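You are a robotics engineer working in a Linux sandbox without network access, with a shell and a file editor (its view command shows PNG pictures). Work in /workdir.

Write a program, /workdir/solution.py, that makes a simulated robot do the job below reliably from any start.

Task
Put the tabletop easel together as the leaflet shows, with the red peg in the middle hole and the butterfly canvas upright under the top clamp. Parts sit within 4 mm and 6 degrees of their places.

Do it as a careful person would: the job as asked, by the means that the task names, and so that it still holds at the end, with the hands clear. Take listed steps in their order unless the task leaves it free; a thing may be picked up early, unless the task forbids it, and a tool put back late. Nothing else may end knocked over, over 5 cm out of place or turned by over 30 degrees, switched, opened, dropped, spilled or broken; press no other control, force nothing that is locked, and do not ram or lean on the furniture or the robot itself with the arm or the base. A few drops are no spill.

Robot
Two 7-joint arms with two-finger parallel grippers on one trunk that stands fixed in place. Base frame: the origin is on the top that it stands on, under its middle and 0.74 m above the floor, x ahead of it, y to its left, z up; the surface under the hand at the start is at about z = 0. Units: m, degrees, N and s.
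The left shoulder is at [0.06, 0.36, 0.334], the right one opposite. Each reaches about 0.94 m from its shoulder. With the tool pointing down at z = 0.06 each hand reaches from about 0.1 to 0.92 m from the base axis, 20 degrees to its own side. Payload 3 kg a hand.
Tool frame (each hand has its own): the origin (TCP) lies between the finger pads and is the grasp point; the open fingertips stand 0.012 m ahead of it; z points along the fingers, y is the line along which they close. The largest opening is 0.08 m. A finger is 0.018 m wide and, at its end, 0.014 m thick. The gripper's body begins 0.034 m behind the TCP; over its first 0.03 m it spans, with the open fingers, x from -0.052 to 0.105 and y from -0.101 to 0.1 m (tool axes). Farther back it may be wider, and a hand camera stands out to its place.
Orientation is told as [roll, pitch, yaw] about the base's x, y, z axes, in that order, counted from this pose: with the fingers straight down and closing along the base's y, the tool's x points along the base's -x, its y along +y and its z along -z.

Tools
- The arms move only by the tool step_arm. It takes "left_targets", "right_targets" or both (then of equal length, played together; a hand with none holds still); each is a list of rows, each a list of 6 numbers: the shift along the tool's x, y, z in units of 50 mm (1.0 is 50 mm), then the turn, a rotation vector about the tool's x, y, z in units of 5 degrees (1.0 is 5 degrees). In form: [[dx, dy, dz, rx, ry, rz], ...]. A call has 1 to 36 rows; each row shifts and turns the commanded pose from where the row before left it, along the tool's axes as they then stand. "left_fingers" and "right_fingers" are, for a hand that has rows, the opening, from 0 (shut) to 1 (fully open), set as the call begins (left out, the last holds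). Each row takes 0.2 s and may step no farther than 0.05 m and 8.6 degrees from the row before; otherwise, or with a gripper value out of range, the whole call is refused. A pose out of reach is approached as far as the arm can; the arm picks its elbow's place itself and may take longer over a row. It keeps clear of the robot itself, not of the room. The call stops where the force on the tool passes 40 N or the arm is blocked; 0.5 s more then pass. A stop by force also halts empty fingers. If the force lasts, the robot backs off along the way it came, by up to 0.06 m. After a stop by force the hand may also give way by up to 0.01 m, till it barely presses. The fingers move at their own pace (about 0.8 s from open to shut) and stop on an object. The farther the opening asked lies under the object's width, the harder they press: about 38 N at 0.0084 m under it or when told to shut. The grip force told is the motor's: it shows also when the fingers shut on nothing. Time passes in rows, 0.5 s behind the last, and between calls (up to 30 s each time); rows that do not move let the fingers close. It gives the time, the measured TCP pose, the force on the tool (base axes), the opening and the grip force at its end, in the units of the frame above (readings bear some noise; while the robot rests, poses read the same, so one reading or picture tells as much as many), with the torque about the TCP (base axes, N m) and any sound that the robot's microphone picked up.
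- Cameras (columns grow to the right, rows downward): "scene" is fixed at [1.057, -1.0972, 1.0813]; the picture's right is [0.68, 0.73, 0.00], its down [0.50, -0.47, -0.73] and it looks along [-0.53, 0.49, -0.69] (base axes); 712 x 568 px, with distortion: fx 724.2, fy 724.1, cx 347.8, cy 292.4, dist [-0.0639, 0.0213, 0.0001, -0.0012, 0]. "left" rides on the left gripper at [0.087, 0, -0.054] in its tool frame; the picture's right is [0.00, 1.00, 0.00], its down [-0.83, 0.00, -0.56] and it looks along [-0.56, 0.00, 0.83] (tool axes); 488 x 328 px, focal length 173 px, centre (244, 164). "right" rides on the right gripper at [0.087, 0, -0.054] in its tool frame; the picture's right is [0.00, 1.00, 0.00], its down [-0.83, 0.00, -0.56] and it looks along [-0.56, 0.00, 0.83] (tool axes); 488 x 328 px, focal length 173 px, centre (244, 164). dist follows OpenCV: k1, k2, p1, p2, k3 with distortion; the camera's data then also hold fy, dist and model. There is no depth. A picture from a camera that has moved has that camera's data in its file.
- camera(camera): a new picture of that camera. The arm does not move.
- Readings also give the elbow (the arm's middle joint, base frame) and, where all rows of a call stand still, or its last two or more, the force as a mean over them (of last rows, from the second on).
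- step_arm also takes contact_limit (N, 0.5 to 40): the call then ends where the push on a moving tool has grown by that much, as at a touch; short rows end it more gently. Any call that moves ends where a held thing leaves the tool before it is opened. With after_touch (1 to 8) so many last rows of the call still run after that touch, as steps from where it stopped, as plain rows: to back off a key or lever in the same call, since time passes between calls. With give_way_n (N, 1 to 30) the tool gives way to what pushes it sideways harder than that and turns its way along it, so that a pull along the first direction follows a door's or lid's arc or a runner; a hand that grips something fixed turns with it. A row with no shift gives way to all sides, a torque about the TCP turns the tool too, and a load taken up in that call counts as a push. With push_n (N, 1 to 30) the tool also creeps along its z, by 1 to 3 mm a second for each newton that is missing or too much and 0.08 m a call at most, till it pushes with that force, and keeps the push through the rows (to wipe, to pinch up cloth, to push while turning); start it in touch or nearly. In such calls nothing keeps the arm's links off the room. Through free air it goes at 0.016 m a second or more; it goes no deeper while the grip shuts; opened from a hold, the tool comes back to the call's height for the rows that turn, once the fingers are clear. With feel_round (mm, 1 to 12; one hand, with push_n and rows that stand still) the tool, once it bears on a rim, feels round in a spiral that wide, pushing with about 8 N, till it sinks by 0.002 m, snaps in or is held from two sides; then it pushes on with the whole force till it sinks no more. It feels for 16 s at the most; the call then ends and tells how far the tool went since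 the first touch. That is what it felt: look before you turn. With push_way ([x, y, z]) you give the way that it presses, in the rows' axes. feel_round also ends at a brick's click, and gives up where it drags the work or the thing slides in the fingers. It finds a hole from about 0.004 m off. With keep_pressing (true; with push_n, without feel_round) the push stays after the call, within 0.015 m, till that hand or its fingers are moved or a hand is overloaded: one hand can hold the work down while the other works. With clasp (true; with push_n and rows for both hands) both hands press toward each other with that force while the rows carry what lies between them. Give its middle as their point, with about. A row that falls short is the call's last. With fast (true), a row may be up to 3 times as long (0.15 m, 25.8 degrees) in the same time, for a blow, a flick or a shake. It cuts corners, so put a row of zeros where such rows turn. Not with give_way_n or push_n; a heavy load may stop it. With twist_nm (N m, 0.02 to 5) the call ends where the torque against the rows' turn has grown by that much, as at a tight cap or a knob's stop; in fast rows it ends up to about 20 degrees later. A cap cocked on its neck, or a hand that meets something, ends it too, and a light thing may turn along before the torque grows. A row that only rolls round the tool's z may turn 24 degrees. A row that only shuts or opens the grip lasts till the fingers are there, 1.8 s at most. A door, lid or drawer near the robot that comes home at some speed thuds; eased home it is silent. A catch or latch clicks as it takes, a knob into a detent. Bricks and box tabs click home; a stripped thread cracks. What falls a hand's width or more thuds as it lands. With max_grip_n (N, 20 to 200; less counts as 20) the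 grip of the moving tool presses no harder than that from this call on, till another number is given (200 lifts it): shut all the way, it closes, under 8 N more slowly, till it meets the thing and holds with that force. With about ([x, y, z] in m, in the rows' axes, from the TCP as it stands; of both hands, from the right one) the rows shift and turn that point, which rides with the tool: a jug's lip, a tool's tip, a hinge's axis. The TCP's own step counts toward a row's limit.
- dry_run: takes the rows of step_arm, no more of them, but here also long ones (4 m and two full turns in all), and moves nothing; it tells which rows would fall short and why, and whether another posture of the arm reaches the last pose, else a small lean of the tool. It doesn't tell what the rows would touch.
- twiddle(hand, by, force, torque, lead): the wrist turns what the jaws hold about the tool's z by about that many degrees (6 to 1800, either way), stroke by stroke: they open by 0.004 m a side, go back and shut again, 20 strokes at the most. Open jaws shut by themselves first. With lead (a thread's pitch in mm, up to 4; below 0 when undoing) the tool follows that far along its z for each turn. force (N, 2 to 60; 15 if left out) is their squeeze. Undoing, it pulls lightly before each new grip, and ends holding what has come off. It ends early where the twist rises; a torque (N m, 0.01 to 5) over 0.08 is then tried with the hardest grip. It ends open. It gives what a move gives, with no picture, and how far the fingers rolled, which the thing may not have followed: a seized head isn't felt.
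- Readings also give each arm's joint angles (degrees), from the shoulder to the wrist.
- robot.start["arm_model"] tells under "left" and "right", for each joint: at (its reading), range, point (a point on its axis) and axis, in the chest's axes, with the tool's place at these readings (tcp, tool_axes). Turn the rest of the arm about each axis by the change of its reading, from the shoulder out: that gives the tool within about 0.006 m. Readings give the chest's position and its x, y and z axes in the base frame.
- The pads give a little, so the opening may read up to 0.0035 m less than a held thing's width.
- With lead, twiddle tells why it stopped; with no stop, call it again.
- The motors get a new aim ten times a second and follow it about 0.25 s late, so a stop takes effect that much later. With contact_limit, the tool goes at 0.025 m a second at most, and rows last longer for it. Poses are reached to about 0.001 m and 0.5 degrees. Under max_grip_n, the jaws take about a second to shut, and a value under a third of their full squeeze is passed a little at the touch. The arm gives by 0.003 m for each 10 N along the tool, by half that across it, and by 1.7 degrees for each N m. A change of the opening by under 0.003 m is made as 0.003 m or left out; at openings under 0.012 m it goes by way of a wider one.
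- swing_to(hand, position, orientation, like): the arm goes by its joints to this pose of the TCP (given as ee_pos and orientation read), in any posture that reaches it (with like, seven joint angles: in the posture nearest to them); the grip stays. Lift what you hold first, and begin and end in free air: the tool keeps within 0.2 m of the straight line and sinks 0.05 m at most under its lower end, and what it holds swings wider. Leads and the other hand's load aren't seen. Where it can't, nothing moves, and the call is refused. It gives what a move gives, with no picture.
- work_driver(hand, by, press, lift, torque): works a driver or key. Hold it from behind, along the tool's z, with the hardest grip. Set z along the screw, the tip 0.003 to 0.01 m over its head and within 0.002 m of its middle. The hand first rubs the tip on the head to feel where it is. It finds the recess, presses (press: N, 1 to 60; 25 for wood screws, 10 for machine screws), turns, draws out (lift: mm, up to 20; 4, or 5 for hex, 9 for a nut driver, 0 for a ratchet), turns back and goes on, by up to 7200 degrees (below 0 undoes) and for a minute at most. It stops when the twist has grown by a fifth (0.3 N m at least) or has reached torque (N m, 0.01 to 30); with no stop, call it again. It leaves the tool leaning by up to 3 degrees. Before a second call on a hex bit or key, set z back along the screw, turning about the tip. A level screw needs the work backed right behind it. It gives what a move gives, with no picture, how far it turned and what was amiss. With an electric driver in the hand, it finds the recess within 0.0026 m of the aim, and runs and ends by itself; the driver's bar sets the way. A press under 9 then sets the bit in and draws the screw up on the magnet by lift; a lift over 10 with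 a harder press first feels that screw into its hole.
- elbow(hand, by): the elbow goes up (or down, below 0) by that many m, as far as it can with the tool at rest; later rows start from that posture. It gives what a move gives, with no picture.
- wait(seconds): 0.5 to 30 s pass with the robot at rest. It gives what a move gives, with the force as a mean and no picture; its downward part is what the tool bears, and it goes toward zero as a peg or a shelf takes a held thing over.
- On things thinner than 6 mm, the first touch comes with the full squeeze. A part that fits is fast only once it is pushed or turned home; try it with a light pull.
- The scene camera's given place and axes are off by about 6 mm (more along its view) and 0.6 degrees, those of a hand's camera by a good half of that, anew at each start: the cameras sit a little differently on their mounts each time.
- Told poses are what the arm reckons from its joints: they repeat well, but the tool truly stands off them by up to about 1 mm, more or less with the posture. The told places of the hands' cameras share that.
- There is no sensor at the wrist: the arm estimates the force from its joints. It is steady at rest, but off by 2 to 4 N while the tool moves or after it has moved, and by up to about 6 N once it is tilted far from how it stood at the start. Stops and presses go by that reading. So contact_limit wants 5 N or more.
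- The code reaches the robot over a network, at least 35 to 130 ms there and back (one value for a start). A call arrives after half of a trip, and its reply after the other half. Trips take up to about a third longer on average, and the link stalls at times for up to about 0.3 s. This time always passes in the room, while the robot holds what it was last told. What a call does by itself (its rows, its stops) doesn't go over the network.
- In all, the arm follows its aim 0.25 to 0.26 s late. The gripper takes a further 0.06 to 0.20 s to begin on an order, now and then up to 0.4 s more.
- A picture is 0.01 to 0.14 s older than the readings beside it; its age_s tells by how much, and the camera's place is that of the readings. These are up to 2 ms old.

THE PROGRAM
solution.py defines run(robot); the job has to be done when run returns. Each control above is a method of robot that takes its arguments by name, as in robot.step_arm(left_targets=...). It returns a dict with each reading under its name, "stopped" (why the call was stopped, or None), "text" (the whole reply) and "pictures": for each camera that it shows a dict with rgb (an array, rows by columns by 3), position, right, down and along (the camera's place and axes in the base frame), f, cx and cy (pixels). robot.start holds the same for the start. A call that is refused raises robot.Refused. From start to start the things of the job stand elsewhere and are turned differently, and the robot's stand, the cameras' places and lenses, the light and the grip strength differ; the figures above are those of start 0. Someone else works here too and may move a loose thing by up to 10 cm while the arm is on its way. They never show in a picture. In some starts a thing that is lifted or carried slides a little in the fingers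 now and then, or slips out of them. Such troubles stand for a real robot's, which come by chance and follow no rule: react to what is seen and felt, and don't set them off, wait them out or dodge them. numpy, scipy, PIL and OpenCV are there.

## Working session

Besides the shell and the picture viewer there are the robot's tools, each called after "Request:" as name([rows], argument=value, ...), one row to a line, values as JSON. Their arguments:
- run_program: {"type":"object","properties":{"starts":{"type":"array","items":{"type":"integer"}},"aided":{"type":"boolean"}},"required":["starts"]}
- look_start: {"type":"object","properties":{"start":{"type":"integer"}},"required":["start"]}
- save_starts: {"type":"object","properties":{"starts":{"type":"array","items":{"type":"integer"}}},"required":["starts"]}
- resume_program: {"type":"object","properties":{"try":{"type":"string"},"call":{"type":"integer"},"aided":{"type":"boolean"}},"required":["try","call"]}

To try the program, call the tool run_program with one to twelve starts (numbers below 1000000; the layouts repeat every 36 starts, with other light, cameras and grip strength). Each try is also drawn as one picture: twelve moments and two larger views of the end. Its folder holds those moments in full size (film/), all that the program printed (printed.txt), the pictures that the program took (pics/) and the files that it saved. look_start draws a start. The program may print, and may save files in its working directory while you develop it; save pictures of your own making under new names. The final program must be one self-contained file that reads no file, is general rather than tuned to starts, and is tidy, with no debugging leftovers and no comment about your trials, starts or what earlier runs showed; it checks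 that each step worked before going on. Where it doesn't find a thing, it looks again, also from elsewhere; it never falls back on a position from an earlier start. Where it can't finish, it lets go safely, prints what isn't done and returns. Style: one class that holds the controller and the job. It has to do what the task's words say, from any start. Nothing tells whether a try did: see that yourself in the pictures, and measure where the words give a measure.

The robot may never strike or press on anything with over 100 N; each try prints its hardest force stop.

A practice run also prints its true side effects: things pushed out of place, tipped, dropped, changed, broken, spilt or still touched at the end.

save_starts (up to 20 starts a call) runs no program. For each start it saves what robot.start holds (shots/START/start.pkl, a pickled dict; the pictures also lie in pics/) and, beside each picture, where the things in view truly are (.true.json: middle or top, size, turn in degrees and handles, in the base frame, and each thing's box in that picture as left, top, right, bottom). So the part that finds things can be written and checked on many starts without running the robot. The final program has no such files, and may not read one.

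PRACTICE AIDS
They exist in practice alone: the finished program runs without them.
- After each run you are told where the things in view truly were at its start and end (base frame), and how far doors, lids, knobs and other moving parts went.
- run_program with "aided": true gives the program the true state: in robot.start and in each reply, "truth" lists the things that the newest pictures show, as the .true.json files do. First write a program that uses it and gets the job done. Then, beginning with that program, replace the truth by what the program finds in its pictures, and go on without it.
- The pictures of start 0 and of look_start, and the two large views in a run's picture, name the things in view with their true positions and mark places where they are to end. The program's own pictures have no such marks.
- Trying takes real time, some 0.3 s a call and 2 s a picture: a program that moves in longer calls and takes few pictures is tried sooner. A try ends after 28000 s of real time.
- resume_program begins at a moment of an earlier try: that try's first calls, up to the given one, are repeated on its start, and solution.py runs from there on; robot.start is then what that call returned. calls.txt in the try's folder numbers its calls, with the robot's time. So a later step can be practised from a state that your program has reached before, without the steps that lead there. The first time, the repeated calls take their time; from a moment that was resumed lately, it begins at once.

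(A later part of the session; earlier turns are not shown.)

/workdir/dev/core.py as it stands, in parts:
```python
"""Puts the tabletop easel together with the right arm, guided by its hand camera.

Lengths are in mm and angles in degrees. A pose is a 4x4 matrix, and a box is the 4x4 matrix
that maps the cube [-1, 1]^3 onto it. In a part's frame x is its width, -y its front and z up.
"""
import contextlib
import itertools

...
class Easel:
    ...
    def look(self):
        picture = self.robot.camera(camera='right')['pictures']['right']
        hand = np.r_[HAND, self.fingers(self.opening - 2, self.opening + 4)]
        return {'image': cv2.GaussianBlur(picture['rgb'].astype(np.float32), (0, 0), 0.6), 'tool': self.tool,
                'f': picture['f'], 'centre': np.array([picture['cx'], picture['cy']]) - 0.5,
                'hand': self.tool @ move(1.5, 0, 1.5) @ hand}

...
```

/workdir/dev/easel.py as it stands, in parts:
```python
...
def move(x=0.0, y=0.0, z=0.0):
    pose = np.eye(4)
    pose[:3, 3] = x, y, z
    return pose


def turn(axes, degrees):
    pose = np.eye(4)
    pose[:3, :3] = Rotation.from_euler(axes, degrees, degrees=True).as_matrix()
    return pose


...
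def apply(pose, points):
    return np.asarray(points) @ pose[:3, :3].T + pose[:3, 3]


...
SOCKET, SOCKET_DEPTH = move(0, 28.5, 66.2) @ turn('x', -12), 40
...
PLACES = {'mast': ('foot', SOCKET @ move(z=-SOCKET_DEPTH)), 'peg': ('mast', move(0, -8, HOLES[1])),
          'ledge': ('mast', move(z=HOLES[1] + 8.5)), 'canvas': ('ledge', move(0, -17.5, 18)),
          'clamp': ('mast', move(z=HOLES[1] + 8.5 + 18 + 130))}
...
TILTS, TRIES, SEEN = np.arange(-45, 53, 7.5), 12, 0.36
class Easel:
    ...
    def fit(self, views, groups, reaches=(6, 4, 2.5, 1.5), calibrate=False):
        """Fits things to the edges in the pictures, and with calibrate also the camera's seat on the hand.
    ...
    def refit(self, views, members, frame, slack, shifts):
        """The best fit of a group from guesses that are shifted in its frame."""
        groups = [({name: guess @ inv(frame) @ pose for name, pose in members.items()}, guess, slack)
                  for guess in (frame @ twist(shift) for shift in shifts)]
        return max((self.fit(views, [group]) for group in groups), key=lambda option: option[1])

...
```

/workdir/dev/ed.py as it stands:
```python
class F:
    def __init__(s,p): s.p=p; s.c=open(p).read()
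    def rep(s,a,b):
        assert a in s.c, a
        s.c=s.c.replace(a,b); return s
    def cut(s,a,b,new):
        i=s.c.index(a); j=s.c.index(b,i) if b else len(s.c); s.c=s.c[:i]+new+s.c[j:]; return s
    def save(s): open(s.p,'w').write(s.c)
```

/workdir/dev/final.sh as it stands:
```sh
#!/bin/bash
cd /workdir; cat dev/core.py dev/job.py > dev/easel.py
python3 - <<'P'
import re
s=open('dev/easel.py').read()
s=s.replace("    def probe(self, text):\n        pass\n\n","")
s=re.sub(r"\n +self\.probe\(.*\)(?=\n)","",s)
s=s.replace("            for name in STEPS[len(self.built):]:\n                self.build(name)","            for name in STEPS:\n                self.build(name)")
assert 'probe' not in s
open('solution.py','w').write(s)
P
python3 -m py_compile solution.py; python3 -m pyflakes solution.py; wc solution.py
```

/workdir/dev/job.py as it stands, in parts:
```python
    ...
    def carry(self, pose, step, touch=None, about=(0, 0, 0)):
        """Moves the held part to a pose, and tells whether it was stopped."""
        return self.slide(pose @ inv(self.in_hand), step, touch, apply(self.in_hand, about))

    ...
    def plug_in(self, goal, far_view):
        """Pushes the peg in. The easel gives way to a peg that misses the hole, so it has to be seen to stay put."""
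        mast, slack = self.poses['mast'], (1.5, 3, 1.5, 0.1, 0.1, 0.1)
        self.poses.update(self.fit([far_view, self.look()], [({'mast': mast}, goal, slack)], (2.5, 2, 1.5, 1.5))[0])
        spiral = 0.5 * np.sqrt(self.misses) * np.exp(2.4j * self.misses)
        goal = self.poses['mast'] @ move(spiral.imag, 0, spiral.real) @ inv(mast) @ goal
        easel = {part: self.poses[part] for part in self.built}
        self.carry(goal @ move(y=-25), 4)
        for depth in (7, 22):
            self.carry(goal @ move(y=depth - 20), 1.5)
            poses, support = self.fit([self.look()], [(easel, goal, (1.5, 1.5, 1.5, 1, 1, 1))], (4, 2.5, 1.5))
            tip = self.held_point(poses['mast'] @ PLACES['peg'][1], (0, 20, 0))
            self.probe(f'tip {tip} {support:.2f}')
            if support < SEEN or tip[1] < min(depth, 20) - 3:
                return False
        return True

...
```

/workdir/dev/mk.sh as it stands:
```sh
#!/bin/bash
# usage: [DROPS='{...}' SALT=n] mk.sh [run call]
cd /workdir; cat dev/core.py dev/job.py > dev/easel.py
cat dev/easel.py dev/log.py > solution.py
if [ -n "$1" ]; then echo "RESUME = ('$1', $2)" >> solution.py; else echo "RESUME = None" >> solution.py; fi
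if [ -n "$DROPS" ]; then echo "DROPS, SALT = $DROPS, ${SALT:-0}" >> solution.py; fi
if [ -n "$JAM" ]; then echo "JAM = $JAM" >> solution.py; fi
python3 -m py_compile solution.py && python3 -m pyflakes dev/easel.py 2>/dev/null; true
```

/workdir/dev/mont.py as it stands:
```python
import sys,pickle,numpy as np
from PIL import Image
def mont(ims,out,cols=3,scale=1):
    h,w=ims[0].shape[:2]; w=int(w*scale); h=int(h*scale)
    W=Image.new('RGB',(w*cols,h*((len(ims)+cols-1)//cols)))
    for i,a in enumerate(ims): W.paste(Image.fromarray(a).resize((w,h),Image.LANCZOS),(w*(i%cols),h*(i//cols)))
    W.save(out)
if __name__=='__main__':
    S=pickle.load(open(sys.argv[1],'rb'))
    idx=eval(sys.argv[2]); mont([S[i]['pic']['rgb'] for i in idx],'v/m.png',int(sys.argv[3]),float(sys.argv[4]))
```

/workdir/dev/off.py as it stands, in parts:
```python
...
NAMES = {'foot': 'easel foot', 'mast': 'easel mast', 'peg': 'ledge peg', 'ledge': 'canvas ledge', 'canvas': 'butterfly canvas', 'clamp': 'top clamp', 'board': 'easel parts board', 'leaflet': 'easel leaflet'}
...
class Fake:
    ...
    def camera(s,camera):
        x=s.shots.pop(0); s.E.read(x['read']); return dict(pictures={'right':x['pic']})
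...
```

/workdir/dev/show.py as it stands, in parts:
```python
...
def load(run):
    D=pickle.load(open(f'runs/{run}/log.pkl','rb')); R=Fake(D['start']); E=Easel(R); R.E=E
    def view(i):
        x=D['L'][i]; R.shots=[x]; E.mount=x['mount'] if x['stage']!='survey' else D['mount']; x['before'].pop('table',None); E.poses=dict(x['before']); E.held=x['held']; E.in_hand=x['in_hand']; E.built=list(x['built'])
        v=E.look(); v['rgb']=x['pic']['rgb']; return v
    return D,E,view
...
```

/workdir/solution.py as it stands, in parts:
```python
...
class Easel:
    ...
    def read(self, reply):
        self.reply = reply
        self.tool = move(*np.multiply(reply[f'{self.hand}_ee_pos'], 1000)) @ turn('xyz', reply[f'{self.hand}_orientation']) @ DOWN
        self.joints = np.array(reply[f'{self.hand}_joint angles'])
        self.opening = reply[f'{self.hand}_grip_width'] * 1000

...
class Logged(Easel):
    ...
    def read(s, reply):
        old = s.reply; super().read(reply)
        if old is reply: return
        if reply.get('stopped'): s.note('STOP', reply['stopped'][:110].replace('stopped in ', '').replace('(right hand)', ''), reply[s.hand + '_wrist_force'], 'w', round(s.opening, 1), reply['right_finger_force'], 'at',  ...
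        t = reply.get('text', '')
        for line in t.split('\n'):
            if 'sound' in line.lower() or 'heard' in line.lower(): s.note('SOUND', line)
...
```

View /workdir/v/m.png

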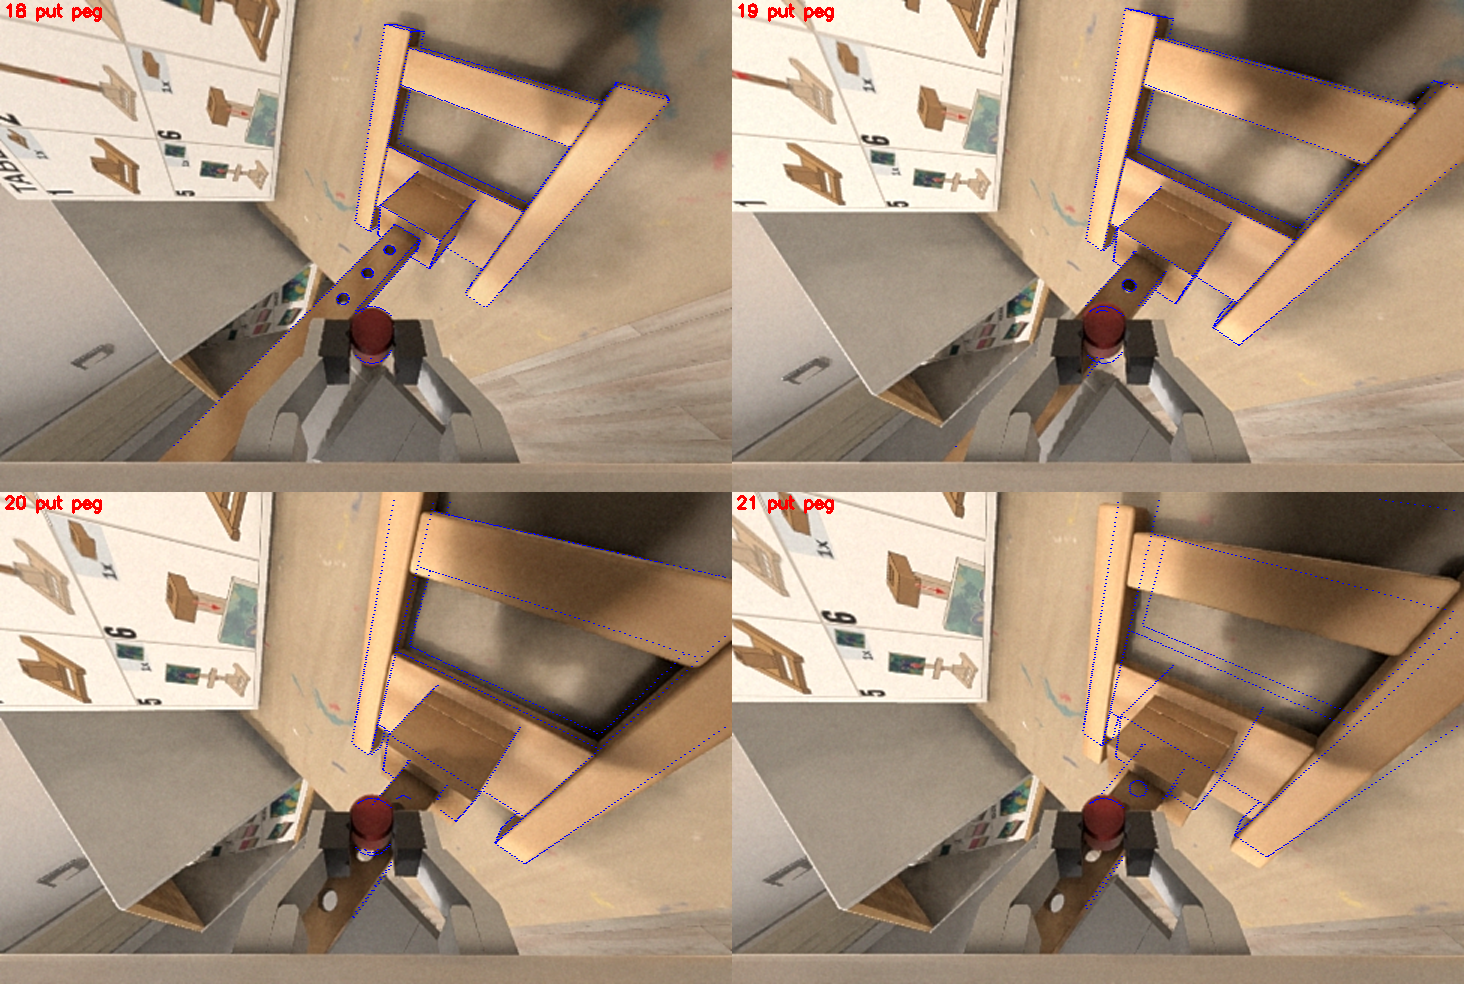

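```bash
cd /workdir; cat dev/t86.py | head -30; sed -n 1,25p dev/off.py
```

```text
from show import *
def T(truth,n):
    t=[x for x in truth or [] if x['name']==NAMES[n]]; return t[0] if t else None
for run in sys.argv[1:]:
    D,E,view=load(run); print(run)
    for i,x in enumerate(D['L']):
        if x['stage'] in('put peg','release peg'):
            f,m,p=[T(x['truth'],n) for n in('foot','mast','peg')]
            if not(f and m and p): continue
            F=move(*np.multiply(f['centre'][:2],1000))@turn('z',f['yaw']); s=apply(F@SOCKET,(0,0,-20)); c=np.multiply(m['centre'],1000)
            hole=s+(c-s)*68/125; pt=np.multiply(p['centre'],1000); R=(F@SOCKET)[:3,:3]
            inh=((pt-apply(x['tool']@x['in_hand'],(0,1,0)))@R).round(1) if x['held'] else ''
            print(' ',i,x['stage'],'foot',np.multiply(f['centre'],1000).round(1),round(f['yaw'],1),'mast',((c-s)@R).round(1),'peg-hole',((pt-hole)@R).round(1),'true-model',inh)
import sys,pickle,time,json; sys.path.insert(0,'/workdir/dev')
import easel
from easel import *
np.set_printoptions(suppress=True,linewidth=200,precision=1)
NAMES = {'foot': 'easel foot', 'mast': 'easel mast', 'peg': 'ledge peg', 'ledge': 'canvas ledge', 'canvas': 'butterfly canvas', 'clamp': 'top clamp', 'board': 'easel parts board', 'leaflet': 'easel leaflet'}
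MID = {'foot': (0, 0, 35), 'mast': (0, 0, 145), 'peg': (0, 1, 0), 'ledge': (0, -8.5, 12.5), 'canvas': (0, 0, 65), 'clamp': (0, -8.5, 5.5), 'board': (0, 0, 10), 'leaflet': (0, 0, 133)}
def err(name, pose, truth):
    t = [x for x in truth if x['name'] == NAMES[name]]
    if not t: return np.full(4, np.nan)
    yaw = np.degrees(np.arctan2(pose[1, 0], pose[0, 0]))
    return np.r_[apply(pose, np.array(MID[name])) - np.multiply(t[0]['centre'], 1000), (yaw - t[0]['yaw'] + 180) % 360 - 180]
class Fake:
    def __init__(s,start,shots=()): s.start=start; s.shots=list(shots)
    def camera(s,camera):
        x=s.shots.pop(0); s.E.read(x['read']); return dict(pictures={'right':x['pic']})
def surveyed(path):
    D=pickle.load(open(path,'rb')); R=Fake(D['start'],D['shots']); E=Easel(R); R.E=E
    E.travel=lambda *a,**k:None
    look=E.look
    E.survey(); del E.travel
    return E,sum([x['truth'] or [] for x in D['shots']],[])
if __name__=='__main__':
    out={}
    for s in range(36,48):
        t=time.time(); E,truth=surveyed(f'runs/007_start{s}/survey.pkl')
```

```bash
cd /workdir; cat > dev/t96.py <<'P'
from show import *
import glob,os
def T(truth,n):
    t=[x for x in truth or [] if x['name']==NAMES[n]]; return t[0] if t else None
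for run in sorted(os.path.basename(p) for p in glob.glob('runs/05[58]_*')+glob.glob('runs/065_*')):
    if not os.path.exists(f'runs/{run}/log.pkl'): continue
    D,E,view=load(run); L=D['L']
    for i,x in enumerate(L):
        if x['stage']=='put peg' and x['held']=='peg':
            v=view(i); goal=E.poses['mast']@PLACES['peg'][1]; tip=apply(inv(goal)@x['tool']@x['in_hand'],(0,20,0))
            if tip[1]<2: continue
            depth=7 if tip[1]<13 else 22
            easel={p:E.poses[p] for p in E.built}
            def tipof(poses): return apply(inv(poses['mast']@PLACES['peg'][1])@x['tool']@x['in_hand'],(0,20,0))[1]
            p0,s0=E.fit([v],[(easel,goal,(1.5,1.5,1.5,1,1,1))],(4,2.5,1.5))
            heel=easel['foot']@move(y=95)
            p1,s1=E.refit([v],easel,heel,(1.5,1.5,.5,1,.5,1),[(0,0,0,0,0,0),(0,0,0,-depth/2,0,0),(0,depth,0,0,0,0)])
            f,m,p=[T(x['truth'],n) for n in('foot','mast','peg')]; td=np.nan
            if f and m and p:
                c=np.multiply(m['centre'],1000); ft=np.multiply(f['centre'],1000); F=turn('z',f['yaw']); s=ft+apply(F@move(z=-35)@SOCKET,(0,0,-20))
                hole=s+(c-s)*68/125; td=((np.multiply(p['centre'],1000)-hole)@(F@SOCKET)[:3,:3])[1]+27
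            ok0=s0>=SEEN and tipof(p0)>=min(depth,20)-3; ok1=s1>=SEEN and tipof(p1)>=min(depth,20)-3; okt=td>=min(depth,20)-3
            print(run,i,depth,f'true {td:5.1f} old {tipof(p0):5.1f} {s0:.2f} new {tipof(p1):5.1f} {s1:.2f}', 'OLD-WRONG'*(ok0!=okt and td==td),'NEW-WRONG'*(ok1!=okt and td==td),flush=True)
P
OMP_NUM_THREADS=1 python3 dev/t96.py > v/t96.txt 2>&1; wc -l v/t96.txt; grep WRONG v/t96.txt; echo; awk '$5<($3==7?4:17) || $5=="nan"' v/t96.txt | head -50
```

```text
5 v/t96.txt
    print(run,i,depth,f'true {td:5.1f} old {tipof(p0):5.1f} {s0:.2f} new {tipof(p1):5.1f} {s1:.2f}', 'OLD-WRONG'*(ok0!=okt and td==td),'NEW-WRONG'*(ok1!=okt and td==td),flush=True)

                                                                                                     ~~~~~~~~~~~^^~~~~~~~~~~~~~~~~~~~~
```

```bash
cd /workdir; sed -i "s/'OLD-WRONG'\*(ok0!=okt and td==td),'NEW-WRONG'\*(ok1!=okt and td==td)/'OLD-WRONG'*int(ok0!=okt and td==td),'NEW-WRONG'*int(ok1!=okt and td==td)/" dev/t96.py; OMP_NUM_THREADS=1 python3 dev/t96.py > v/t96.txt 2>&1; wc -l v/t96.txt; grep WRONG v/t96.txt; echo; awk '$5<($3==7?4:17) || $5=="nan"' v/t96.txt | grep -v WRONG| head -50; awk '{d=$10-$5; if ($5!="nan" && $5>($3==7?4:17)) print $3, d, $11, $7-$5, $8}' v/t96.txt | python3 -c "
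import sys,numpy as np
a=np.loadtxt(sys.stdin)
for d in (7,22):
    b=a[a[:,0]==d]; print(d,len(b),b.mean(0).round(2),b.std(0).round(2),b.min(0),b.max(0))"
```

```text
118 v/t96.txt
055_start119 20 7 true   1.6 old   7.7 0.38 new   0.0 0.54 OLD-WRONG 
055_start119 25 7 true   5.5 old   7.9 0.33 new   3.6 0.50 OLD-WRONG NEW-WRONG
055_start123 24 7 true   1.5 old   7.5 0.39 new  -0.7 0.57 OLD-WRONG 
055_start123 25 22 true  16.0 old  18.5 0.37 new  16.8 0.38 OLD-WRONG 
055_start126 29 22 true  20.0 old  15.8 0.47 new  16.3 0.49 OLD-WRONG NEW-WRONG
055_start126 34 22 true  19.7 old  17.2 0.47 new  16.8 0.47  NEW-WRONG
058_start128 30 7 true   2.3 old   5.1 0.49 new   3.8 0.49 OLD-WRONG 
058_start128 31 22 true  14.8 old  18.2 0.48 new  17.1 0.48 OLD-WRONG NEW-WRONG
058_start129 21 22 true  15.9 old  19.0 0.56 new  18.0 0.56 OLD-WRONG NEW-WRONG
058_start129 28 7 true   3.4 old   6.8 0.59 new   6.3 0.61 OLD-WRONG NEW-WRONG
058_start129 29 22 true  16.6 old  20.1 0.60 new  19.1 0.60 OLD-WRONG NEW-WRONG
058_start129 40 22 true  17.0 old  19.2 0.58 new  18.7 0.57 OLD-WRONG NEW-WRONG
058_start129 47 7 true   2.7 old   7.1 0.57 new   6.4 0.61 OLD-WRONG NEW-WRONG
058_start129 48 22 true  12.5 old  17.7 0.47 new  17.6 0.47 OLD-WRONG NEW-WRONG
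058_start129 58 7 true   0.3 old   6.5 0.41 new  -0.3 0.53 OLD-WRONG 
058_start129 63 7 true   0.3 old   6.3 0.41 new  -0.2 0.56 OLD-WRONG 
058_start129 79 7 true   0.3 old   4.1 0.60 new   3.9 0.59 OLD-WRONG 
058_start129 87 7 true   0.7 old   7.8 0.43 new   5.1 0.58 OLD-WRONG NEW-WRONG
058_start129 88 22 true   9.0 old  19.2 0.44 new  18.4 0.44 OLD-WRONG NEW-WRONG
058_start129 95 7 true  -0.0 old   4.8 0.59 new   4.7 0.59 OLD-WRONG NEW-WRONG
058_start132 83 22 true  16.7 old  18.2 0.58 new  17.9 0.57 OLD-WRONG NEW-WRONG
058_start135 21 22 true  14.9 old  18.0 0.53 new  18.0 0.55 OLD-WRONG NEW-WRONG
058_start135 28 7 true   1.7 old   5.9 0.54 new   4.3 0.61 OLD-WRONG NEW-WRONG
058_start135 29 22 true  13.8 old  17.5 0.52 new  18.0 0.60 OLD-WRONG NEW-WRONG
058_start135 40 22 true  16.8 old  18.8 0.55 new  18.2 0.54 OLD-WRONG NEW-WRONG
058_start137 29 22 true  16.7 old  19.9 0.48 new  19.1 0.46 OLD-WRONG NEW-WRONG
058_start137 36 7 true   1.2 old   6.5 0.50 new   5.0 0.50 OLD-WRONG NEW-WRONG
058_start138 29 22 true  16.8 old  19.2 0.53 new  18.3 0.53 OLD-WRONG NEW-WRONG
065_start147 20 7 true   0.3 old   8.0 0.40 new   1.4 0.53 OLD-WRONG 

055_start119 21 22 true  13.2 old  20.0 0.30 new  17.7 0.31  
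055_start122 20 7 true  -0.6 old   7.1 0.25 new  -1.7 0.57  
055_start123 20 7 true   0.1 old   9.1 0.29 new  -2.7 0.57  
058_start129 59 22 true   8.7 old  19.6 0.33 new  -0.8 0.40  
058_start129 64 22 true  -0.1 old  19.4 0.22 new   0.5 0.46  
058_start129 80 22 true  -0.5 old  19.6 0.24 new   2.1 0.46  
058_start129 96 22 true   1.0 old  19.1 0.29 new   3.1 0.48  
058_start129 103 7 true   0.2 old   3.0 0.59 new   2.8 0.57  
058_start137 37 22 true  12.5 old  21.0 0.31 new  16.8 0.45  
065_start147 21 22 true  -0.7 old  22.3 0.19 new   0.9 0.45  
7 45 [ 7.   -0.26  0.53  0.39  0.53] [0.   1.71 0.04 1.81 0.05] [ 7.   -4.5   0.47 -4.4   0.33] [7.   3.3  0.6  3.7  0.61]
22 37 [22.    0.03  0.52  0.56  0.52] [0.   1.48 0.03 1.8  0.04] [22.   -3.7   0.45 -4.2   0.47] [22.    2.9   0.59  4.    0.63]
```

```bash
cd /workdir; python3 - <<'P'
import sys; sys.path.insert(0,'dev')
from ed import F
f=F('dev/job.py')
f.rep("""        easel = {part: self.poses[part] for part in self.built}
        self.carry(goal @ move(y=-25), 4)
""","""        easel, heel = {part: self.poses[part] for part in self.built}, self.poses['foot'] @ move(y=95)
        self.carry(goal @ move(y=-25), 4)
""")
f.rep("""            poses, support = self.fit([self.look()], [(easel, goal, (1.5, 1.5, 1.5, 1, 1, 1))], (4, 2.5, 1.5))
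""","""            put, tipped, shoved = (0, 0, 0, 0, 0, 0), (0, 0, 0, -depth / 2, 0, 0), (0, depth, 0, 0, 0, 0)
            poses, support = self.refit([self.look()], easel, heel, (1.5, 1.5, 0.5, 1, 0.5, 1), (put, tipped, shoved))
""")
f.rep("put, tipped, shoved = ","still, tipped, shoved = ").rep("(put, tipped, shoved))","(still, tipped, shoved))")
f.save()
f=F('dev/core.py')
f.rep('''"""Puts the tabletop easel together with the right arm, guided by its hand camera.

''','''"""Puts the tabletop easel together with the right arm, guided by its hand camera.

The order is the leaflet's: foot, mast, peg, ledge, canvas, clamp. Each part is found by fitting its edges to
the pictures, measured again in the fingers and looked at once it is let go. The left arm stays parked, unless
the canvas has fallen flat and both hands are needed to stand it up.

''')
f.save()
P
dev/mk.sh; grep -n "def plug_in" -A20 dev/job.py; grep -n "" runs/065_start147/notes.txt | sed -n 338,392p | cut -c1-190
```

```text
303:    def plug_in(self, goal, far_view):
304-        """Pushes the peg in. The easel gives way to a peg that misses the hole, so it has to be seen to stay put."""
305-        mast, slack = self.poses['mast'], (1.5, 3, 1.5, 0.1, 0.1, 0.1)
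306-        self.poses.update(self.fit([far_view, self.look()], [({'mast': mast}, goal, slack)], (2.5, 2, 1.5, 1.5))[0])
307-        spiral = 0.5 * np.sqrt(self.misses) * np.exp(2.4j * self.misses)
308-        goal = self.poses['mast'] @ move(spiral.imag, 0, spiral.real) @ inv(mast) @ goal
309-        easel, heel = {part: self.poses[part] for part in self.built}, self.poses['foot'] @ move(y=95)
310-        self.carry(goal @ move(y=-25), 4)
311-        for depth in (7, 22):
312-            self.carry(goal @ move(y=depth - 20), 1.5)
313-            still, tipped, shoved = (0, 0, 0, 0, 0, 0), (0, 0, 0, -depth / 2, 0, 0), (0, depth, 0, 0, 0, 0)
314-            poses, support = self.refit([self.look()], easel, heel, (1.5, 1.5, 0.5, 1, 0.5, 1), (still, tipped, shoved))
315-            tip = self.held_point(poses['mast'] @ PLACES['peg'][1], (0, 20, 0))
316-            self.probe(f'tip {tip} {support:.2f}')
317-            if support < SEEN or tip[1] < min(depth, 20) - 3:
318-                return False
319-        return True
320-
321-    def bring(self, name):
322-        """Carries the held part into sight of its place, and tells which of its goals it is bound for."""
323-        cost, index, posture = self.plan_placing(name, inv(self.in_hand), self.held_width)
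338:[288 put canvas] PROBE advance 6
339:[289 put canvas] PROBE advance 14
340:[291 put canvas] PROBE advance 8
341:[292 put canvas] PROBE advance 6
342:[293 put canvas] slide err [-0.2 -0.3  0.5 -0.   0.2  0. ] F [-1.2, 3.0, 0.3] w 16.0 q [-63  -9 -12 139  44  70  71] 
343:[294 measure_load] PROBE load 0.43 0.60
344:[294 measure_load] PROBE slid [20.6 -1.9 20.5 -1.4 25.1  1.2] 0.60
345:[294 put canvas] fit v [61] 0.63 foot+mast+peg+ledge [ 0.8 -0.1  0.   0.   0.1 -0. ]
346:[294 put canvas] fit v [61] 0.63 mast+peg+ledge [-0. -0.  0.  0.  0. -0.]
347:[295 put canvas] slide err [ 0.2  0.3 -0.6  0.1  0.1 -0.1] F [0.8, 2.2, 1.4] w 16.0 q [-62  -1  -9 127  19  68  84] 
348:[296 put canvas] slide err [ 0.7  0.1 -0.8  0.1  0.1 -0.2] F [-2.0, 2.2, 1.1] w 16.0 q [-61   0  -9 129  20  66  83] 
349:[296 put canvas] PROBE lower -10 [-1.  -0.3 -8.5] False
350:[297 put canvas] slide err [-0.1  0.2 -0.1 -0.  -0.2 -0.1] F [-1.5, 2.1, -1.2] w 16.0 q [-61  -1  -9 126  19  69  85] 
351:[297 put canvas] TROUBLE the canvas did not go into its place
352:[297 start] PROBE entry
353:[298 put canvas] BEGIN
354:[299 put canvas] slide err [ 0.4  0.3  0.2  0.  -0.   0. ] F [0.5, 0.9, -1.4] w 16.0 q [-61  -6 -10 116  16  84  90] 
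355:[299 put canvas] route canvas [3.8, 0.0] [[270, -793, 391], [268, -786, 378], [225, -768, 348], [228, -741, 337], [252, -734, 305]] 4.5
356:[300 put canvas] PROBE advance 0
357:[301 put canvas] PROBE advance 0
358:[302 put canvas] PROBE advance 3
359:[303 put canvas] PROBE advance 3
360:[304 measure_load] PROBE load 0.13 0.36
361:[304 measure_load] PROBE slid [11.3  0.5  3.3  0.  19.8 -0.1] 0.36
362:[304 measure_load] TROUBLE the canvas has shifted in the fingers
363:[304 start] PROBE entry
364:[305 put_back] route canvas [19.39, 0.14] [[253, -734, 305], [193, -677, 187], [339, -452, 178], [267, -543, 174], [274, -563, 198]] 12.2
365:[306 put_back] PROBE advance 3
366:[307 put_back] PROBE advance 1
367:[308 put_back] PROBE advance 1
368:[309 put_back] PROBE advance 8
369:[310 put_back] PROBE advance 8
370:[311 put_back] slide err [-0.   0.1 -0.2 -0.   0.1  0. ] F [0.5, 3.4, 1.4] w 16.0 q [ -51    9  -24  152   54   87 -168] 
371:[312 put_back] STOP row 10 : the force on the tool changed by as much as was asked; the commanded pose now  [0.6, 3.7, 1.7] w 16.0 43.1 at [ 274. -564.  144.] t 847.1
372:[312 put_back] slide err [ 0.3 -0.4 -0.9 -0.   0.2 -0. ] F [0.6, 3.7, 1.7] w 16.0 q [ -51   12  -24  152   55   87 -170] STOPPED
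373:[313 put_back] STOP row 3 : the force on the tool changed by as much as was asked; the commanded pose now l [0.1, 3.1, 2.4] w 16.0 43.0 at [ 274. -563.  144.] t 848.4
374:[313 put_back] slide err [ 0.2 -0.2 -0.6 -0.   0.2 -0. ] F [0.1, 3.1, 2.4] w 16.0 q [ -51   12  -24  152   55   87 -170] STOPPED
375:[315 put_back] slide err [ 0.4  0.5 -0.2 -0.   0.1 -0. ] F [0.9, 3.1, 1.9] w 30.0 q [ -51    0  -25  154   51   89 -161] 
376:[317 start] slide err [ 0.6  0.3 -0.4  0.1 -0.1 -0.1] F [0.2, 3.6, 3.5] w 44.1 q [ -52   -9  -26  155   48   92 -154] 
377:[317 pick_up canvas] BEGIN
378:[317 pick_up canvas] grip plan_placing [  47.    0.  113.   -0. -138.   -0.] [0. 0. 0.] 17 39 [ -51.  -14.  -12.  163.   46.   63. -147.] 1
379:[320 take canvas] fit v [65] 0.48 canvas [-3.1 -3.7 -0.5  0.2 -0.2  1. ]
380:[320 take canvas] fit v [65] 0.48 canvas [-3.3 -3.9 -0.4  0.1 -0.1  1. ]
381:[320 take canvas] fit v [65] 0.48 canvas [ 0. -0. -0.  0. -0. -0.]
382:[321 take canvas] slide err [ 0.3  0.3  0.1 -0.1  0.1 -0.1] F [0.7, 2.2, 1.5] w 38.8 q [ -46   -6  -17  162   49   60 -154] 
383:[322 take canvas] fit v [65, 66] 0.35 canvas [-1.7 -1.2 -1.3  0.6  0.   1.1]
384:[322 take canvas] fit v [65, 66] 0.40 canvas [-2.5 -2.7 -1.1  0.2 -0.   1. ]
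385:[322 take canvas] fit v [66] 0.44 canvas [-0.1  0.  -0.  -0.  -0.  -0.1]
386:[323 take canvas] slide err [ 0.1  0.3 -0.7 -0.1  0.2 -0.2] F [-0.6, 2.2, 2.6] w 38.8 q [ -45    0  -17  160   53   58 -158] 
387:[324 take canvas] fit v [65, 66, 67] 0.34 canvas [-2.2 -1.8 -0.6  0.6  0.1  1.1]
388:[324 take canvas] fit v [65, 66, 67] 0.33 canvas [-2.1 -1.9 -0.9  0.3  0.2  1. ]
389:[324 take canvas] fit v [67] 0.17 canvas [-0.   0.  -0.   0.1  0.1 -0. ]
390:[324 take canvas] TROUBLE the canvas is not where it was
391:[324 start] PROBE entry
392:[327 start] slide err [0.  0.2 0.2 0.3 0.1 0.2] F [1.2, 1.7, 1.5] w 52.8 q [ -50  -13  -14  162   45   63 -147] 
```

```bash
cd /workdir; dev/final.sh 2>&1 | tail -2; cat > dev/lint.py <<'P'
import ast,re,sys
s=open('solution.py').read(); t=ast.parse(s)
names=[n.name for n in ast.walk(t) if isinstance(n,(ast.FunctionDef,ast.ClassDef))]
for n in t.body:
    if isinstance(n,ast.Assign):
        names+=[x.id for tg in n.targets for x in ast.walk(tg) if isinstance(x,ast.Name)]
print('unused',[n for n in names if len(re.findall(r'\b'+n+r'\b',s))<2])
for f in ast.walk(t):
    if isinstance(f,ast.FunctionDef):
        st={x.id for x in ast.walk(f) if isinstance(x,ast.Name) and isinstance(x.ctx,ast.Store)}|{a.arg for a in f.args.args}
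        ld={x.id for x in ast.walk(f) if isinstance(x,ast.Name) and isinstance(x.ctx,ast.Load)}
        if st-ld-{'_'}: print(f.name,st-ld-{'_'})
attrs=set(re.findall(r'self\.(\w+)',s)); print('attrs once',[a for a in attrs if len(re.findall(r'\b'+a+r'\b',s))<2])
print('longest',max(map(len,s.split('\n'))), 'open/truth',re.findall(r'open\(|truth|pickle|probe',s))
P
python3 dev/lint.py; grep -n "#" solution.py | cut -c1-170; cp solution.py dev/final_v2.py
```

```text
python3.13: No module named pyflakes
 1430 11002 84601 solution.py
unused ['__init__']
attrs once []
longest 143 open/truth []
96:# The rests, rails and cradle on the parts board.
100:# The trunk, the arms' bases, the furniture beyond the table and the wall on the left.
103:# Balls that stand for an arm: a place along its joints, a joint and a step aside along its axis, and the radius.
109:# Each part's host, and its place on the host. The mast leans back as far as its socket lets it.
114:# How each thing lies at first, and a mix of red, green and blue in which its top stands out.
117:# The ways in which a fallen part may come to rest: turns about x and y, and the height of what it lies on.
122:# The turns that leave the canvas's outline as it is.
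124:# Where a part can be held however it lies: a point, the axis along which the fingers close, and the width.
130:# Level spots on and beside the board, in its frame.
136:# Camera places for the survey, each with the hand's heading and pitch.
163:    # ---- The arm's model
219:    # ---- Clearance
284:    # ---- Motion
440:    # ---- Sight
522:            # The glossy head mirrors things, so on it only a step from red to another colour counts.
562:                    # Blur makes a thing look a little fatter or thinner; that must not count as distance.
572:        # A few edges may fit by chance, the more so with several pictures to choose from.
577:            # Edges that run in a rare direction count for more, as they alone tell a shift along the others.
609:        # Wood may look lighter or darker than the table: with its angle doubled, an edge counts the same either way.
719:        # Only the leaflet's lower edge is matched, which may be off lengthwise: so it is taken to be longer.
726:        # The board's outline is the same both ways round, but the parts in their berths tell which it is.
731:    # ---- Planning
792:            # The more level the fingers are, the farther back the camera has to be to see the foot.
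975:    # ---- Keeping track
988:            # Something near the hand may only look like the part, so after repeated failures the whole table is seen first.
1022:            # The bright wood behind it eats into the dark head's far edge, so it seems deeper in the fingers than it is.
1076:    # ---- The job
1178:        # What shows through a part's hole may feign a tilt, so it is also fitted at the tilt that it is known to have.
1264:        # The arm gives as the corner is held back, which would lift it over the rim: so it is aimed deeper.
```

Request:
run_program(starts=[301,302,303,304,305,306,307,308,309,310,311,312])

```text
start 301: the program ran to its end; ended at 422 s after 170 calls; force stops 0; side effects: none; picture: runs/066_start301/film.png
truly, at the start (base frame, m): easel foot middle [0.276, -0.609, 0.035], turned 171.0 degrees; easel mast middle [0.32, -0.252, 0.021], turned 179.0 degrees; ledge peg middle [0.392, -0.133, 0.015], turned 89.0 degrees; canvas ledge middle [0.438, -0.362, 0.018], turned 125.0 degrees; butterfly canvas middle [0.256, -0.19, 0.071], turned 89.0 degrees; top clamp middle [0.398, -0.202, 0.02], turned 89.0 degrees; easel parts board middle [0.335, -0.252, 0.01], turned 89.0 degrees
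truly, at the end (base frame, m): easel foot middle [0.378, -0.691, 0.035], turned -169.0 degrees; easel mast middle [0.387, -0.742, 0.169], turned -169.0 degrees; ledge peg middle [0.383, -0.722, 0.114], turned -163.0 degrees; canvas ledge middle [0.384, -0.726, 0.135], turned -169.0 degrees; butterfly canvas middle [0.385, -0.734, 0.205], turned -169.0 degrees; top clamp middle [0.389, -0.757, 0.272], turned -169.0 degrees; easel parts board middle [0.335, -0.252, 0.01], turned 89.0 degrees
The easel is put together.

start 302: the program ran to its end; ended at 430 s after 175 calls; force stops 0; side effects: none; picture: runs/066_start302/film.png
truly, at the start (base frame, m): easel foot middle [0.305, -0.611, 0.035], turned -37.0 degrees; easel mast middle [0.331, -0.253, 0.021], turned -177.0 degrees; ledge peg middle [0.393, -0.13, 0.015], turned 93.0 degrees; canvas ledge middle [0.415, -0.329, 0.019], turned 93.0 degrees; butterfly canvas middle [0.263, -0.197, 0.071], turned 93.0 degrees; top clamp middle [0.437, -0.205, 0.017], turned 80.0 degrees; easel parts board middle [0.346, -0.253, 0.01], turned 93.0 degrees
truly, at the end (base frame, m): easel foot middle [0.388, -0.69, 0.035], turned -169.0 degrees; easel mast middle [0.398, -0.741, 0.169], turned -169.0 degrees; ledge peg middle [0.394, -0.721, 0.114], turned -164.0 degrees; canvas ledge middle [0.395, -0.725, 0.135], turned -169.0 degrees; butterfly canvas middle [0.396, -0.733, 0.205], turned -169.0 degrees; top clamp middle [0.401, -0.756, 0.272], turned -169.0 degrees; easel parts board middle [0.346, -0.253, 0.01], turned 93.0 degrees
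The easel is put together.

start 303: the program ran to its end; ended at 435 s after 173 calls; force stops 0; side effects: none; picture: runs/066_start303/film.png
truly, at the start (base frame, m): easel foot middle [0.296, -0.585, 0.035], turned -7.0 degrees; easel mast middle [0.318, -0.211, 0.021], turned 172.0 degrees; ledge peg middle [0.404, -0.102, 0.015], turned 82.0 degrees; canvas ledge middle [0.425, -0.358, 0.018], turned -155.0 degrees; butterfly canvas middle [0.262, -0.142, 0.071], turned 82.0 degrees; top clamp middle [0.441, -0.193, 0.016], turned -32.0 degrees; easel parts board middle [0.333, -0.213, 0.01], turned 82.0 degrees
truly, at the end (base frame, m): easel foot middle [0.376, -0.69, 0.035], turned -170.0 degrees; easel mast middle [0.385, -0.741, 0.169], turned -170.0 degrees; ledge peg middle [0.381, -0.721, 0.114], turned -165.0 degrees; canvas ledge middle [0.382, -0.725, 0.135], turned -170.0 degrees; butterfly canvas middle [0.383, -0.732, 0.205], turned -169.0 degrees; top clamp middle [0.388, -0.756, 0.272], turned -169.0 degrees; easel leaflet middle [0.073, -0.724, 0.133], turned 92.0 degrees; easel parts board middle [0.333, -0.213, 0.01], turned 82.0 degrees
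The easel is put together.

start 304: the program ran to its end; ended at 440 s after 178 calls; force stops 0; side effects: none; picture: runs/066_start304/film.png
truly, at the start (base frame, m): easel foot middle [0.289, -0.606, 0.035], turned -61.0 degrees; easel mast middle [0.317, -0.266, 0.021], turned -166.0 degrees; ledge peg middle [0.355, -0.133, 0.015], turned 104.0 degrees; canvas ledge middle [0.462, -0.327, 0.019], turned -52.0 degrees; butterfly canvas middle [0.239, -0.224, 0.071], turned 104.0 degrees; top clamp middle [0.408, -0.183, 0.019], turned 140.0 degrees; easel parts board middle [0.331, -0.263, 0.01], turned 104.0 degrees
truly, at the end (base frame, m): easel foot middle [0.373, -0.691, 0.035], turned -170.0 degrees; easel mast middle [0.382, -0.741, 0.169], turned -170.0 degrees; ledge peg middle [0.379, -0.722, 0.114], turned -165.0 degrees; canvas ledge middle [0.379, -0.725, 0.135], turned -170.0 degrees; butterfly canvas middle [0.381, -0.732, 0.205], turned -170.0 degrees; top clamp middle [0.386, -0.756, 0.272], turned -170.0 degrees; easel parts board middle [0.331, -0.263, 0.01], turned 104.0 degrees
The easel is put together.

start 305: the program ran to its end; ended at 496 s after 206 calls; force stops 0; side effects: none; picture: runs/066_start305/film.png
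truly, at the start (base frame, m): easel foot middle [0.307, -0.623, 0.035], turned 16.0 degrees; easel mast middle [0.325, -0.232, 0.021], turned 176.0 degrees; ledge peg middle [0.402, -0.117, 0.015], turned 86.0 degrees; canvas ledge middle [0.442, -0.318, 0.019], turned -157.0 degrees; butterfly canvas middle [0.264, -0.168, 0.071], turned 86.0 degrees; top clamp middle [0.404, -0.185, 0.02], turned 86.0 degrees; easel leaflet middle [0.073, -0.724, 0.133], turned 91.0 degrees; easel parts board middle [0.34, -0.233, 0.01], turned 86.0 degrees
truly, at the end (base frame, m): easel foot middle [0.38, -0.692, 0.035], turned -169.0 degrees; easel mast middle [0.389, -0.743, 0.169], turned -169.0 degrees; ledge peg middle [0.386, -0.723, 0.114], turned -164.0 degrees; canvas ledge middle [0.386, -0.727, 0.135], turned -170.0 degrees; butterfly canvas middle [0.387, -0.734, 0.205], turned -169.0 degrees; top clamp middle [0.392, -0.758, 0.272], turned -169.0 degrees; easel parts board middle [0.34, -0.233, 0.01], turned 86.0 degrees; easel leaflet middle [0.073, -0.724, 0.133], turned 91.0 degrees
Setback: the ledge slipped out of the fingers.
The easel is put together.

start 306: the program ran to its end; ended at 451 s after 186 calls; force stops 0; side effects: none; picture: runs/066_start306/film.png
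truly, at the start (base frame, m): easel foot middle [0.27, -0.543, 0.035], turned 101.0 degrees; easel mast middle [0.317, -0.235, 0.021], turned -176.0 degrees; ledge peg middle [0.378, -0.111, 0.015], turned 94.0 degrees; canvas ledge middle [0.429, -0.338, 0.019], turned 77.0 degrees; butterfly canvas middle [0.248, -0.18, 0.071], turned 94.0 degrees; top clamp middle [0.446, -0.168, 0.013], turned -41.0 degrees; easel parts board middle [0.332, -0.234, 0.01], turned 94.0 degrees
truly, at the end (base frame, m): easel foot middle [0.375, -0.693, 0.035], turned -170.0 degrees; easel mast middle [0.384, -0.743, 0.169], turned -170.0 degrees; ledge peg middle [0.38, -0.724, 0.114], turned -165.0 degrees; canvas ledge middle [0.38, -0.727, 0.135], turned -170.0 degrees; butterfly canvas middle [0.381, -0.734, 0.205], turned -169.0 degrees; top clamp middle [0.386, -0.757, 0.272], turned -170.0 degrees; easel parts board middle [0.332, -0.234, 0.01], turned 94.0 degrees
Setback: the peg did not go into its place.
The easel is put together.

start 307: the program ran to its end; ended at 429 s after 180 calls; force stops 0; side effects: none; picture: runs/066_start307/film.png
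truly, at the start (base frame, m): easel foot middle [0.339, -0.611, 0.035], turned -17.0 degrees; easel mast middle [0.308, -0.228, 0.021], turned 176.0 degrees; ledge peg middle [0.386, -0.114, 0.015], turned 86.0 degrees; canvas ledge middle [0.4, -0.328, 0.019], turned -87.0 degrees; butterfly canvas middle [0.248, -0.164, 0.071], turned 86.0 degrees; top clamp middle [0.445, -0.177, 0.013], turned -95.0 degrees; easel leaflet middle [0.068, -0.706, 0.133], turned 99.0 degrees
truly, at the end (base frame, m): easel foot middle [0.364, -0.69, 0.035], turned -170.0 degrees; easel mast middle [0.373, -0.741, 0.169], turned -170.0 degrees; ledge peg middle [0.37, -0.721, 0.114], turned -164.0 degrees; canvas ledge middle [0.37, -0.725, 0.135], turned -170.0 degrees; butterfly canvas middle [0.371, -0.732, 0.205], turned -170.0 degrees; top clamp middle [0.376, -0.755, 0.272], turned -170.0 degrees; easel leaflet middle [0.068, -0.706, 0.133], turned 99.0 degrees; easel parts board middle [0.323, -0.23, 0.01], turned 86.0 degrees
The easel is put together.

start 308: the program ran to its end; ended at 2777 s after 1151 calls; force stops 0; side effects: none; picture: runs/066_start308/film.png
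truly, at the start (base frame, m): easel foot middle [0.369, -0.573, 0.035], turned 133.0 degrees; easel mast middle [0.318, -0.25, 0.021], turned -177.0 degrees; ledge peg middle [0.38, -0.126, 0.015], turned 93.0 degrees; canvas ledge middle [0.401, -0.326, 0.019], turned 93.0 degrees; butterfly canvas middle [0.25, -0.194, 0.071], turned 93.0 degrees; top clamp middle [0.391, -0.194, 0.02], turned 93.0 degrees; easel parts board middle [0.333, -0.249, 0.01], turned 93.0 degrees
truly, at the end (base frame, m): easel foot middle [0.373, -0.691, 0.035], turned -170.0 degrees; easel mast middle [0.382, -0.742, 0.169], turned -170.0 degrees; ledge peg middle [0.378, -0.722, 0.114], turned -163.0 degrees; canvas ledge middle [0.379, -0.725, 0.135], turned -170.0 degrees; butterfly canvas middle [0.382, -0.503, 0.009], turned -172.0 degrees; top clamp middle [0.389, -0.198, 0.02], turned 94.0 degrees; easel parts board middle [0.331, -0.254, 0.01], turned 94.0 degrees
Setback: the foot slipped out of the fingers.
Setback: the mast slipped out of the fingers.
Setback: the mast slipped out of the fingers.
Setback: the ledge slipped out of the fingers.
Setback: the fingers met something on their way to the ledge.
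Setback: the canvas slipped out of the fingers.
Setback: the canvas slipped out of the fingers.
Setback: the fingers met something beside the canvas.
Setback: the fingers met something beside the canvas.
Setback: the canvas slipped out of the fingers.
Setback: the fingers met something beside the canvas.
Setback: the fingers met something beside the canvas.
Setback: the fingers met something beside the canvas.
Setback: the fingers met something beside the canvas.
Setback: the fingers met something beside the canvas.
Setback: the fingers met something beside the canvas.
Setback: the fingers met something beside the canvas.
Stopped: the canvas would not go into its place.
Not seen to be in place: canvas, clamp.

start 309: the program ran to its end; ended at 614 s after 236 calls; force stops 0; side effects: none; picture: runs/066_start309/film.png
truly, at the start (base frame, m): easel foot middle [0.314, -0.546, 0.035], turned 105.0 degrees; easel mast middle [0.29, -0.198, 0.021], turned -179.0 degrees; ledge peg middle [0.356, -0.076, 0.015], turned 91.0 degrees; canvas ledge middle [0.397, -0.269, 0.019], turned -29.0 degrees; butterfly canvas middle [0.224, -0.139, 0.071], turned 91.0 degrees; top clamp middle [0.409, -0.15, 0.016], turned 72.0 degrees; easel parts board middle [0.305, -0.197, 0.01], turned 91.0 degrees; easel leaflet middle [0.016, -0.686, 0.133], turned 90.0 degrees
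truly, at the end (base frame, m): easel foot middle [0.349, -0.697, 0.035], turned -170.0 degrees; easel mast middle [0.357, -0.748, 0.169], turned -170.0 degrees; ledge peg middle [0.354, -0.728, 0.114], turned -165.0 degrees; canvas ledge middle [0.354, -0.731, 0.135], turned -171.0 degrees; butterfly canvas middle [0.356, -0.739, 0.205], turned -171.0 degrees; top clamp middle [0.36, -0.763, 0.272], turned -171.0 degrees; easel leaflet middle [0.016, -0.686, 0.133], turned 90.0 degrees
Setback: the peg did not go into its place.
Setback: the peg did not go into its place.
The easel is put together.

start 310: the program ran to its end; ended at 562 s after 240 calls; force stops 0; side effects: none; picture: runs/066_start310/film.png
truly, at the start (base frame, m): easel foot middle [0.274, -0.573, 0.035], turned -40.0 degrees; easel mast middle [0.26, -0.181, 0.021], turned 166.0 degrees; ledge peg middle [0.356, -0.081, 0.015], turned 76.0 degrees; canvas ledge middle [0.328, -0.302, 0.019], turned -80.0 degrees; butterfly canvas middle [0.212, -0.107, 0.071], turned 76.0 degrees; top clamp middle [0.383, -0.026, 0.013], turned -20.0 degrees; easel parts board middle [0.274, -0.184, 0.01], turned 76.0 degrees
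truly, at the end (base frame, m): easel foot middle [0.316, -0.692, 0.035], turned -170.0 degrees; easel mast middle [0.325, -0.742, 0.169], turned -170.0 degrees; ledge peg middle [0.322, -0.723, 0.114], turned -165.0 degrees; canvas ledge middle [0.322, -0.726, 0.135], turned -170.0 degrees; butterfly canvas middle [0.324, -0.734, 0.205], turned -170.0 degrees; top clamp middle [0.328, -0.757, 0.272], turned -169.0 degrees; easel leaflet middle [-0.004, -0.706, 0.133], turned 80.0 degrees
Setback: the ledge slipped out of the fingers.
Setback: the ledge slipped out of the fingers.
The easel is put together.

start 311: the program ran to its end; ended at 450 s after 177 calls; force stops 0; side effects: none; picture: runs/066_start311/film.png
truly, at the start (base frame, m): easel foot middle [0.342, -0.57, 0.035], turned 24.0 degrees; easel mast middle [0.322, -0.209, 0.021], turned 171.0 degrees; ledge peg middle [0.408, -0.101, 0.015], turned 81.0 degrees; canvas ledge middle [0.45, -0.31, 0.017], turned -60.0 degrees; butterfly canvas middle [0.266, -0.14, 0.071], turned 81.0 degrees; top clamp middle [0.405, -0.169, 0.02], turned 81.0 degrees; easel parts board middle [0.336, -0.211, 0.01], turned 81.0 degrees
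truly, at the end (base frame, m): easel foot middle [0.378, -0.691, 0.035], turned -170.0 degrees; easel mast middle [0.387, -0.742, 0.169], turned -170.0 degrees; ledge peg middle [0.384, -0.722, 0.114], turned -165.0 degrees; canvas ledge middle [0.384, -0.726, 0.135], turned -170.0 degrees; butterfly canvas middle [0.385, -0.733, 0.205], turned -170.0 degrees; top clamp middle [0.39, -0.756, 0.272], turned -170.0 degrees
The easel is put together.

start 312: the program ran to its end; ended at 895 s after 368 calls; force stops 0; side effects: none; picture: runs/066_start312/film.png
truly, at the start (base frame, m): easel foot middle [0.312, -0.623, 0.035], turned -151.0 degrees; easel mast middle [0.32, -0.224, 0.021], turned 162.0 degrees; ledge peg middle [0.423, -0.131, 0.015], turned 72.0 degrees; canvas ledge middle [0.371, -0.324, 0.019], turned 72.0 degrees; butterfly canvas middle [0.277, -0.146, 0.071], turned 72.0 degrees; top clamp middle [0.436, -0.193, 0.018], turned 145.0 degrees; easel parts board middle [0.335, -0.228, 0.01], turned 72.0 degrees
truly, at the end (base frame, m): easel foot middle [0.375, -0.689, 0.035], turned -170.0 degrees; easel mast middle [0.325, -0.218, 0.021], turned 162.0 degrees; ledge peg middle [0.423, -0.131, 0.015], turned 72.0 degrees; canvas ledge middle [0.371, -0.324, 0.019], turned 72.0 degrees; butterfly canvas middle [0.277, -0.146, 0.071], turned 72.0 degrees; top clamp middle [0.437, -0.193, 0.018], turned 145.0 degrees; easel parts board middle [0.335, -0.228, 0.01], turned 72.0 degrees
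Setback: the foot is not where it was.
Setback: the easel is not where it was.
Setback: the easel is not where it was.
Setback: the easel is not where it was.
Setback: the easel is not where it was.
Setback: the easel is not where it was.
Setback: the easel is not where it was.
Setback: the easel is not where it was.
Setback: the easel is not where it was.
Setback: the easel is not where it was.
Setback: the easel is not where it was.
Setback: the easel is not where it was.
Setback: the easel is not where it was.
Stopped: the mast would not go into its place.
Not seen to be in place: mast, peg, ledge, canvas, clamp.
```

```bash
cd /workdir; ls runs/066_start312/pics | grep png | head -40; grep -n "camera" runs/066_start312/calls.txt | head -30 | cut -c1-100
```

```text
000_left.png
000_right.png
000_scene.png
005_right.png
008_right.png
012_right.png
014_right.png
018_right.png
020_right.png
025_right.png
031_right.png
035_right.png
038_right.png
041_right.png
043_right.png
048_right.png
050_right.png
053_right.png
067_right.png
074_right.png
076_right.png
078_right.png
092_right.png
098_right.png
121_right.png
124_right.png
128_right.png
130_right.png
133_right.png
135_right.png
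141_right.png
143_right.png
146_right.png
158_right.png
163_right.png
184_right.png
187_right.png
190_right.png
192_right.png
196_right.png
4:4 5.7 s camera
7:7 8.8 s camera
10:10 11.8 s camera
12:12 13.9 s camera
15:15 16.9 s camera
17:17 19.1 s camera
21:21 37.4 s camera
26:26 42.4 s camera
29:29 46.6 s camera
31:31 51.9 s camera
34:34 55.4 s camera
36:36 56.9 s camera
39:39 63.7 s camera
41:41 66.3 s camera
43:43 68.6 s camera
54:54 94.1 s camera
59:59 104.9 s camera
61:61 107.5 s camera
63:63 109.6 s camera
73:73 144.5 s camera
78:78 155.3 s camera
97:97 210.7 s camera
100:100 215.1 s camera
103:103 221.5 s camera
105:105 223.6 s camera
108:108 228.4 s camera
110:110 229.9 s camera
115:115 245.6 s camera
117:117 248.1 s camera
119:119 250.2 s camera
```

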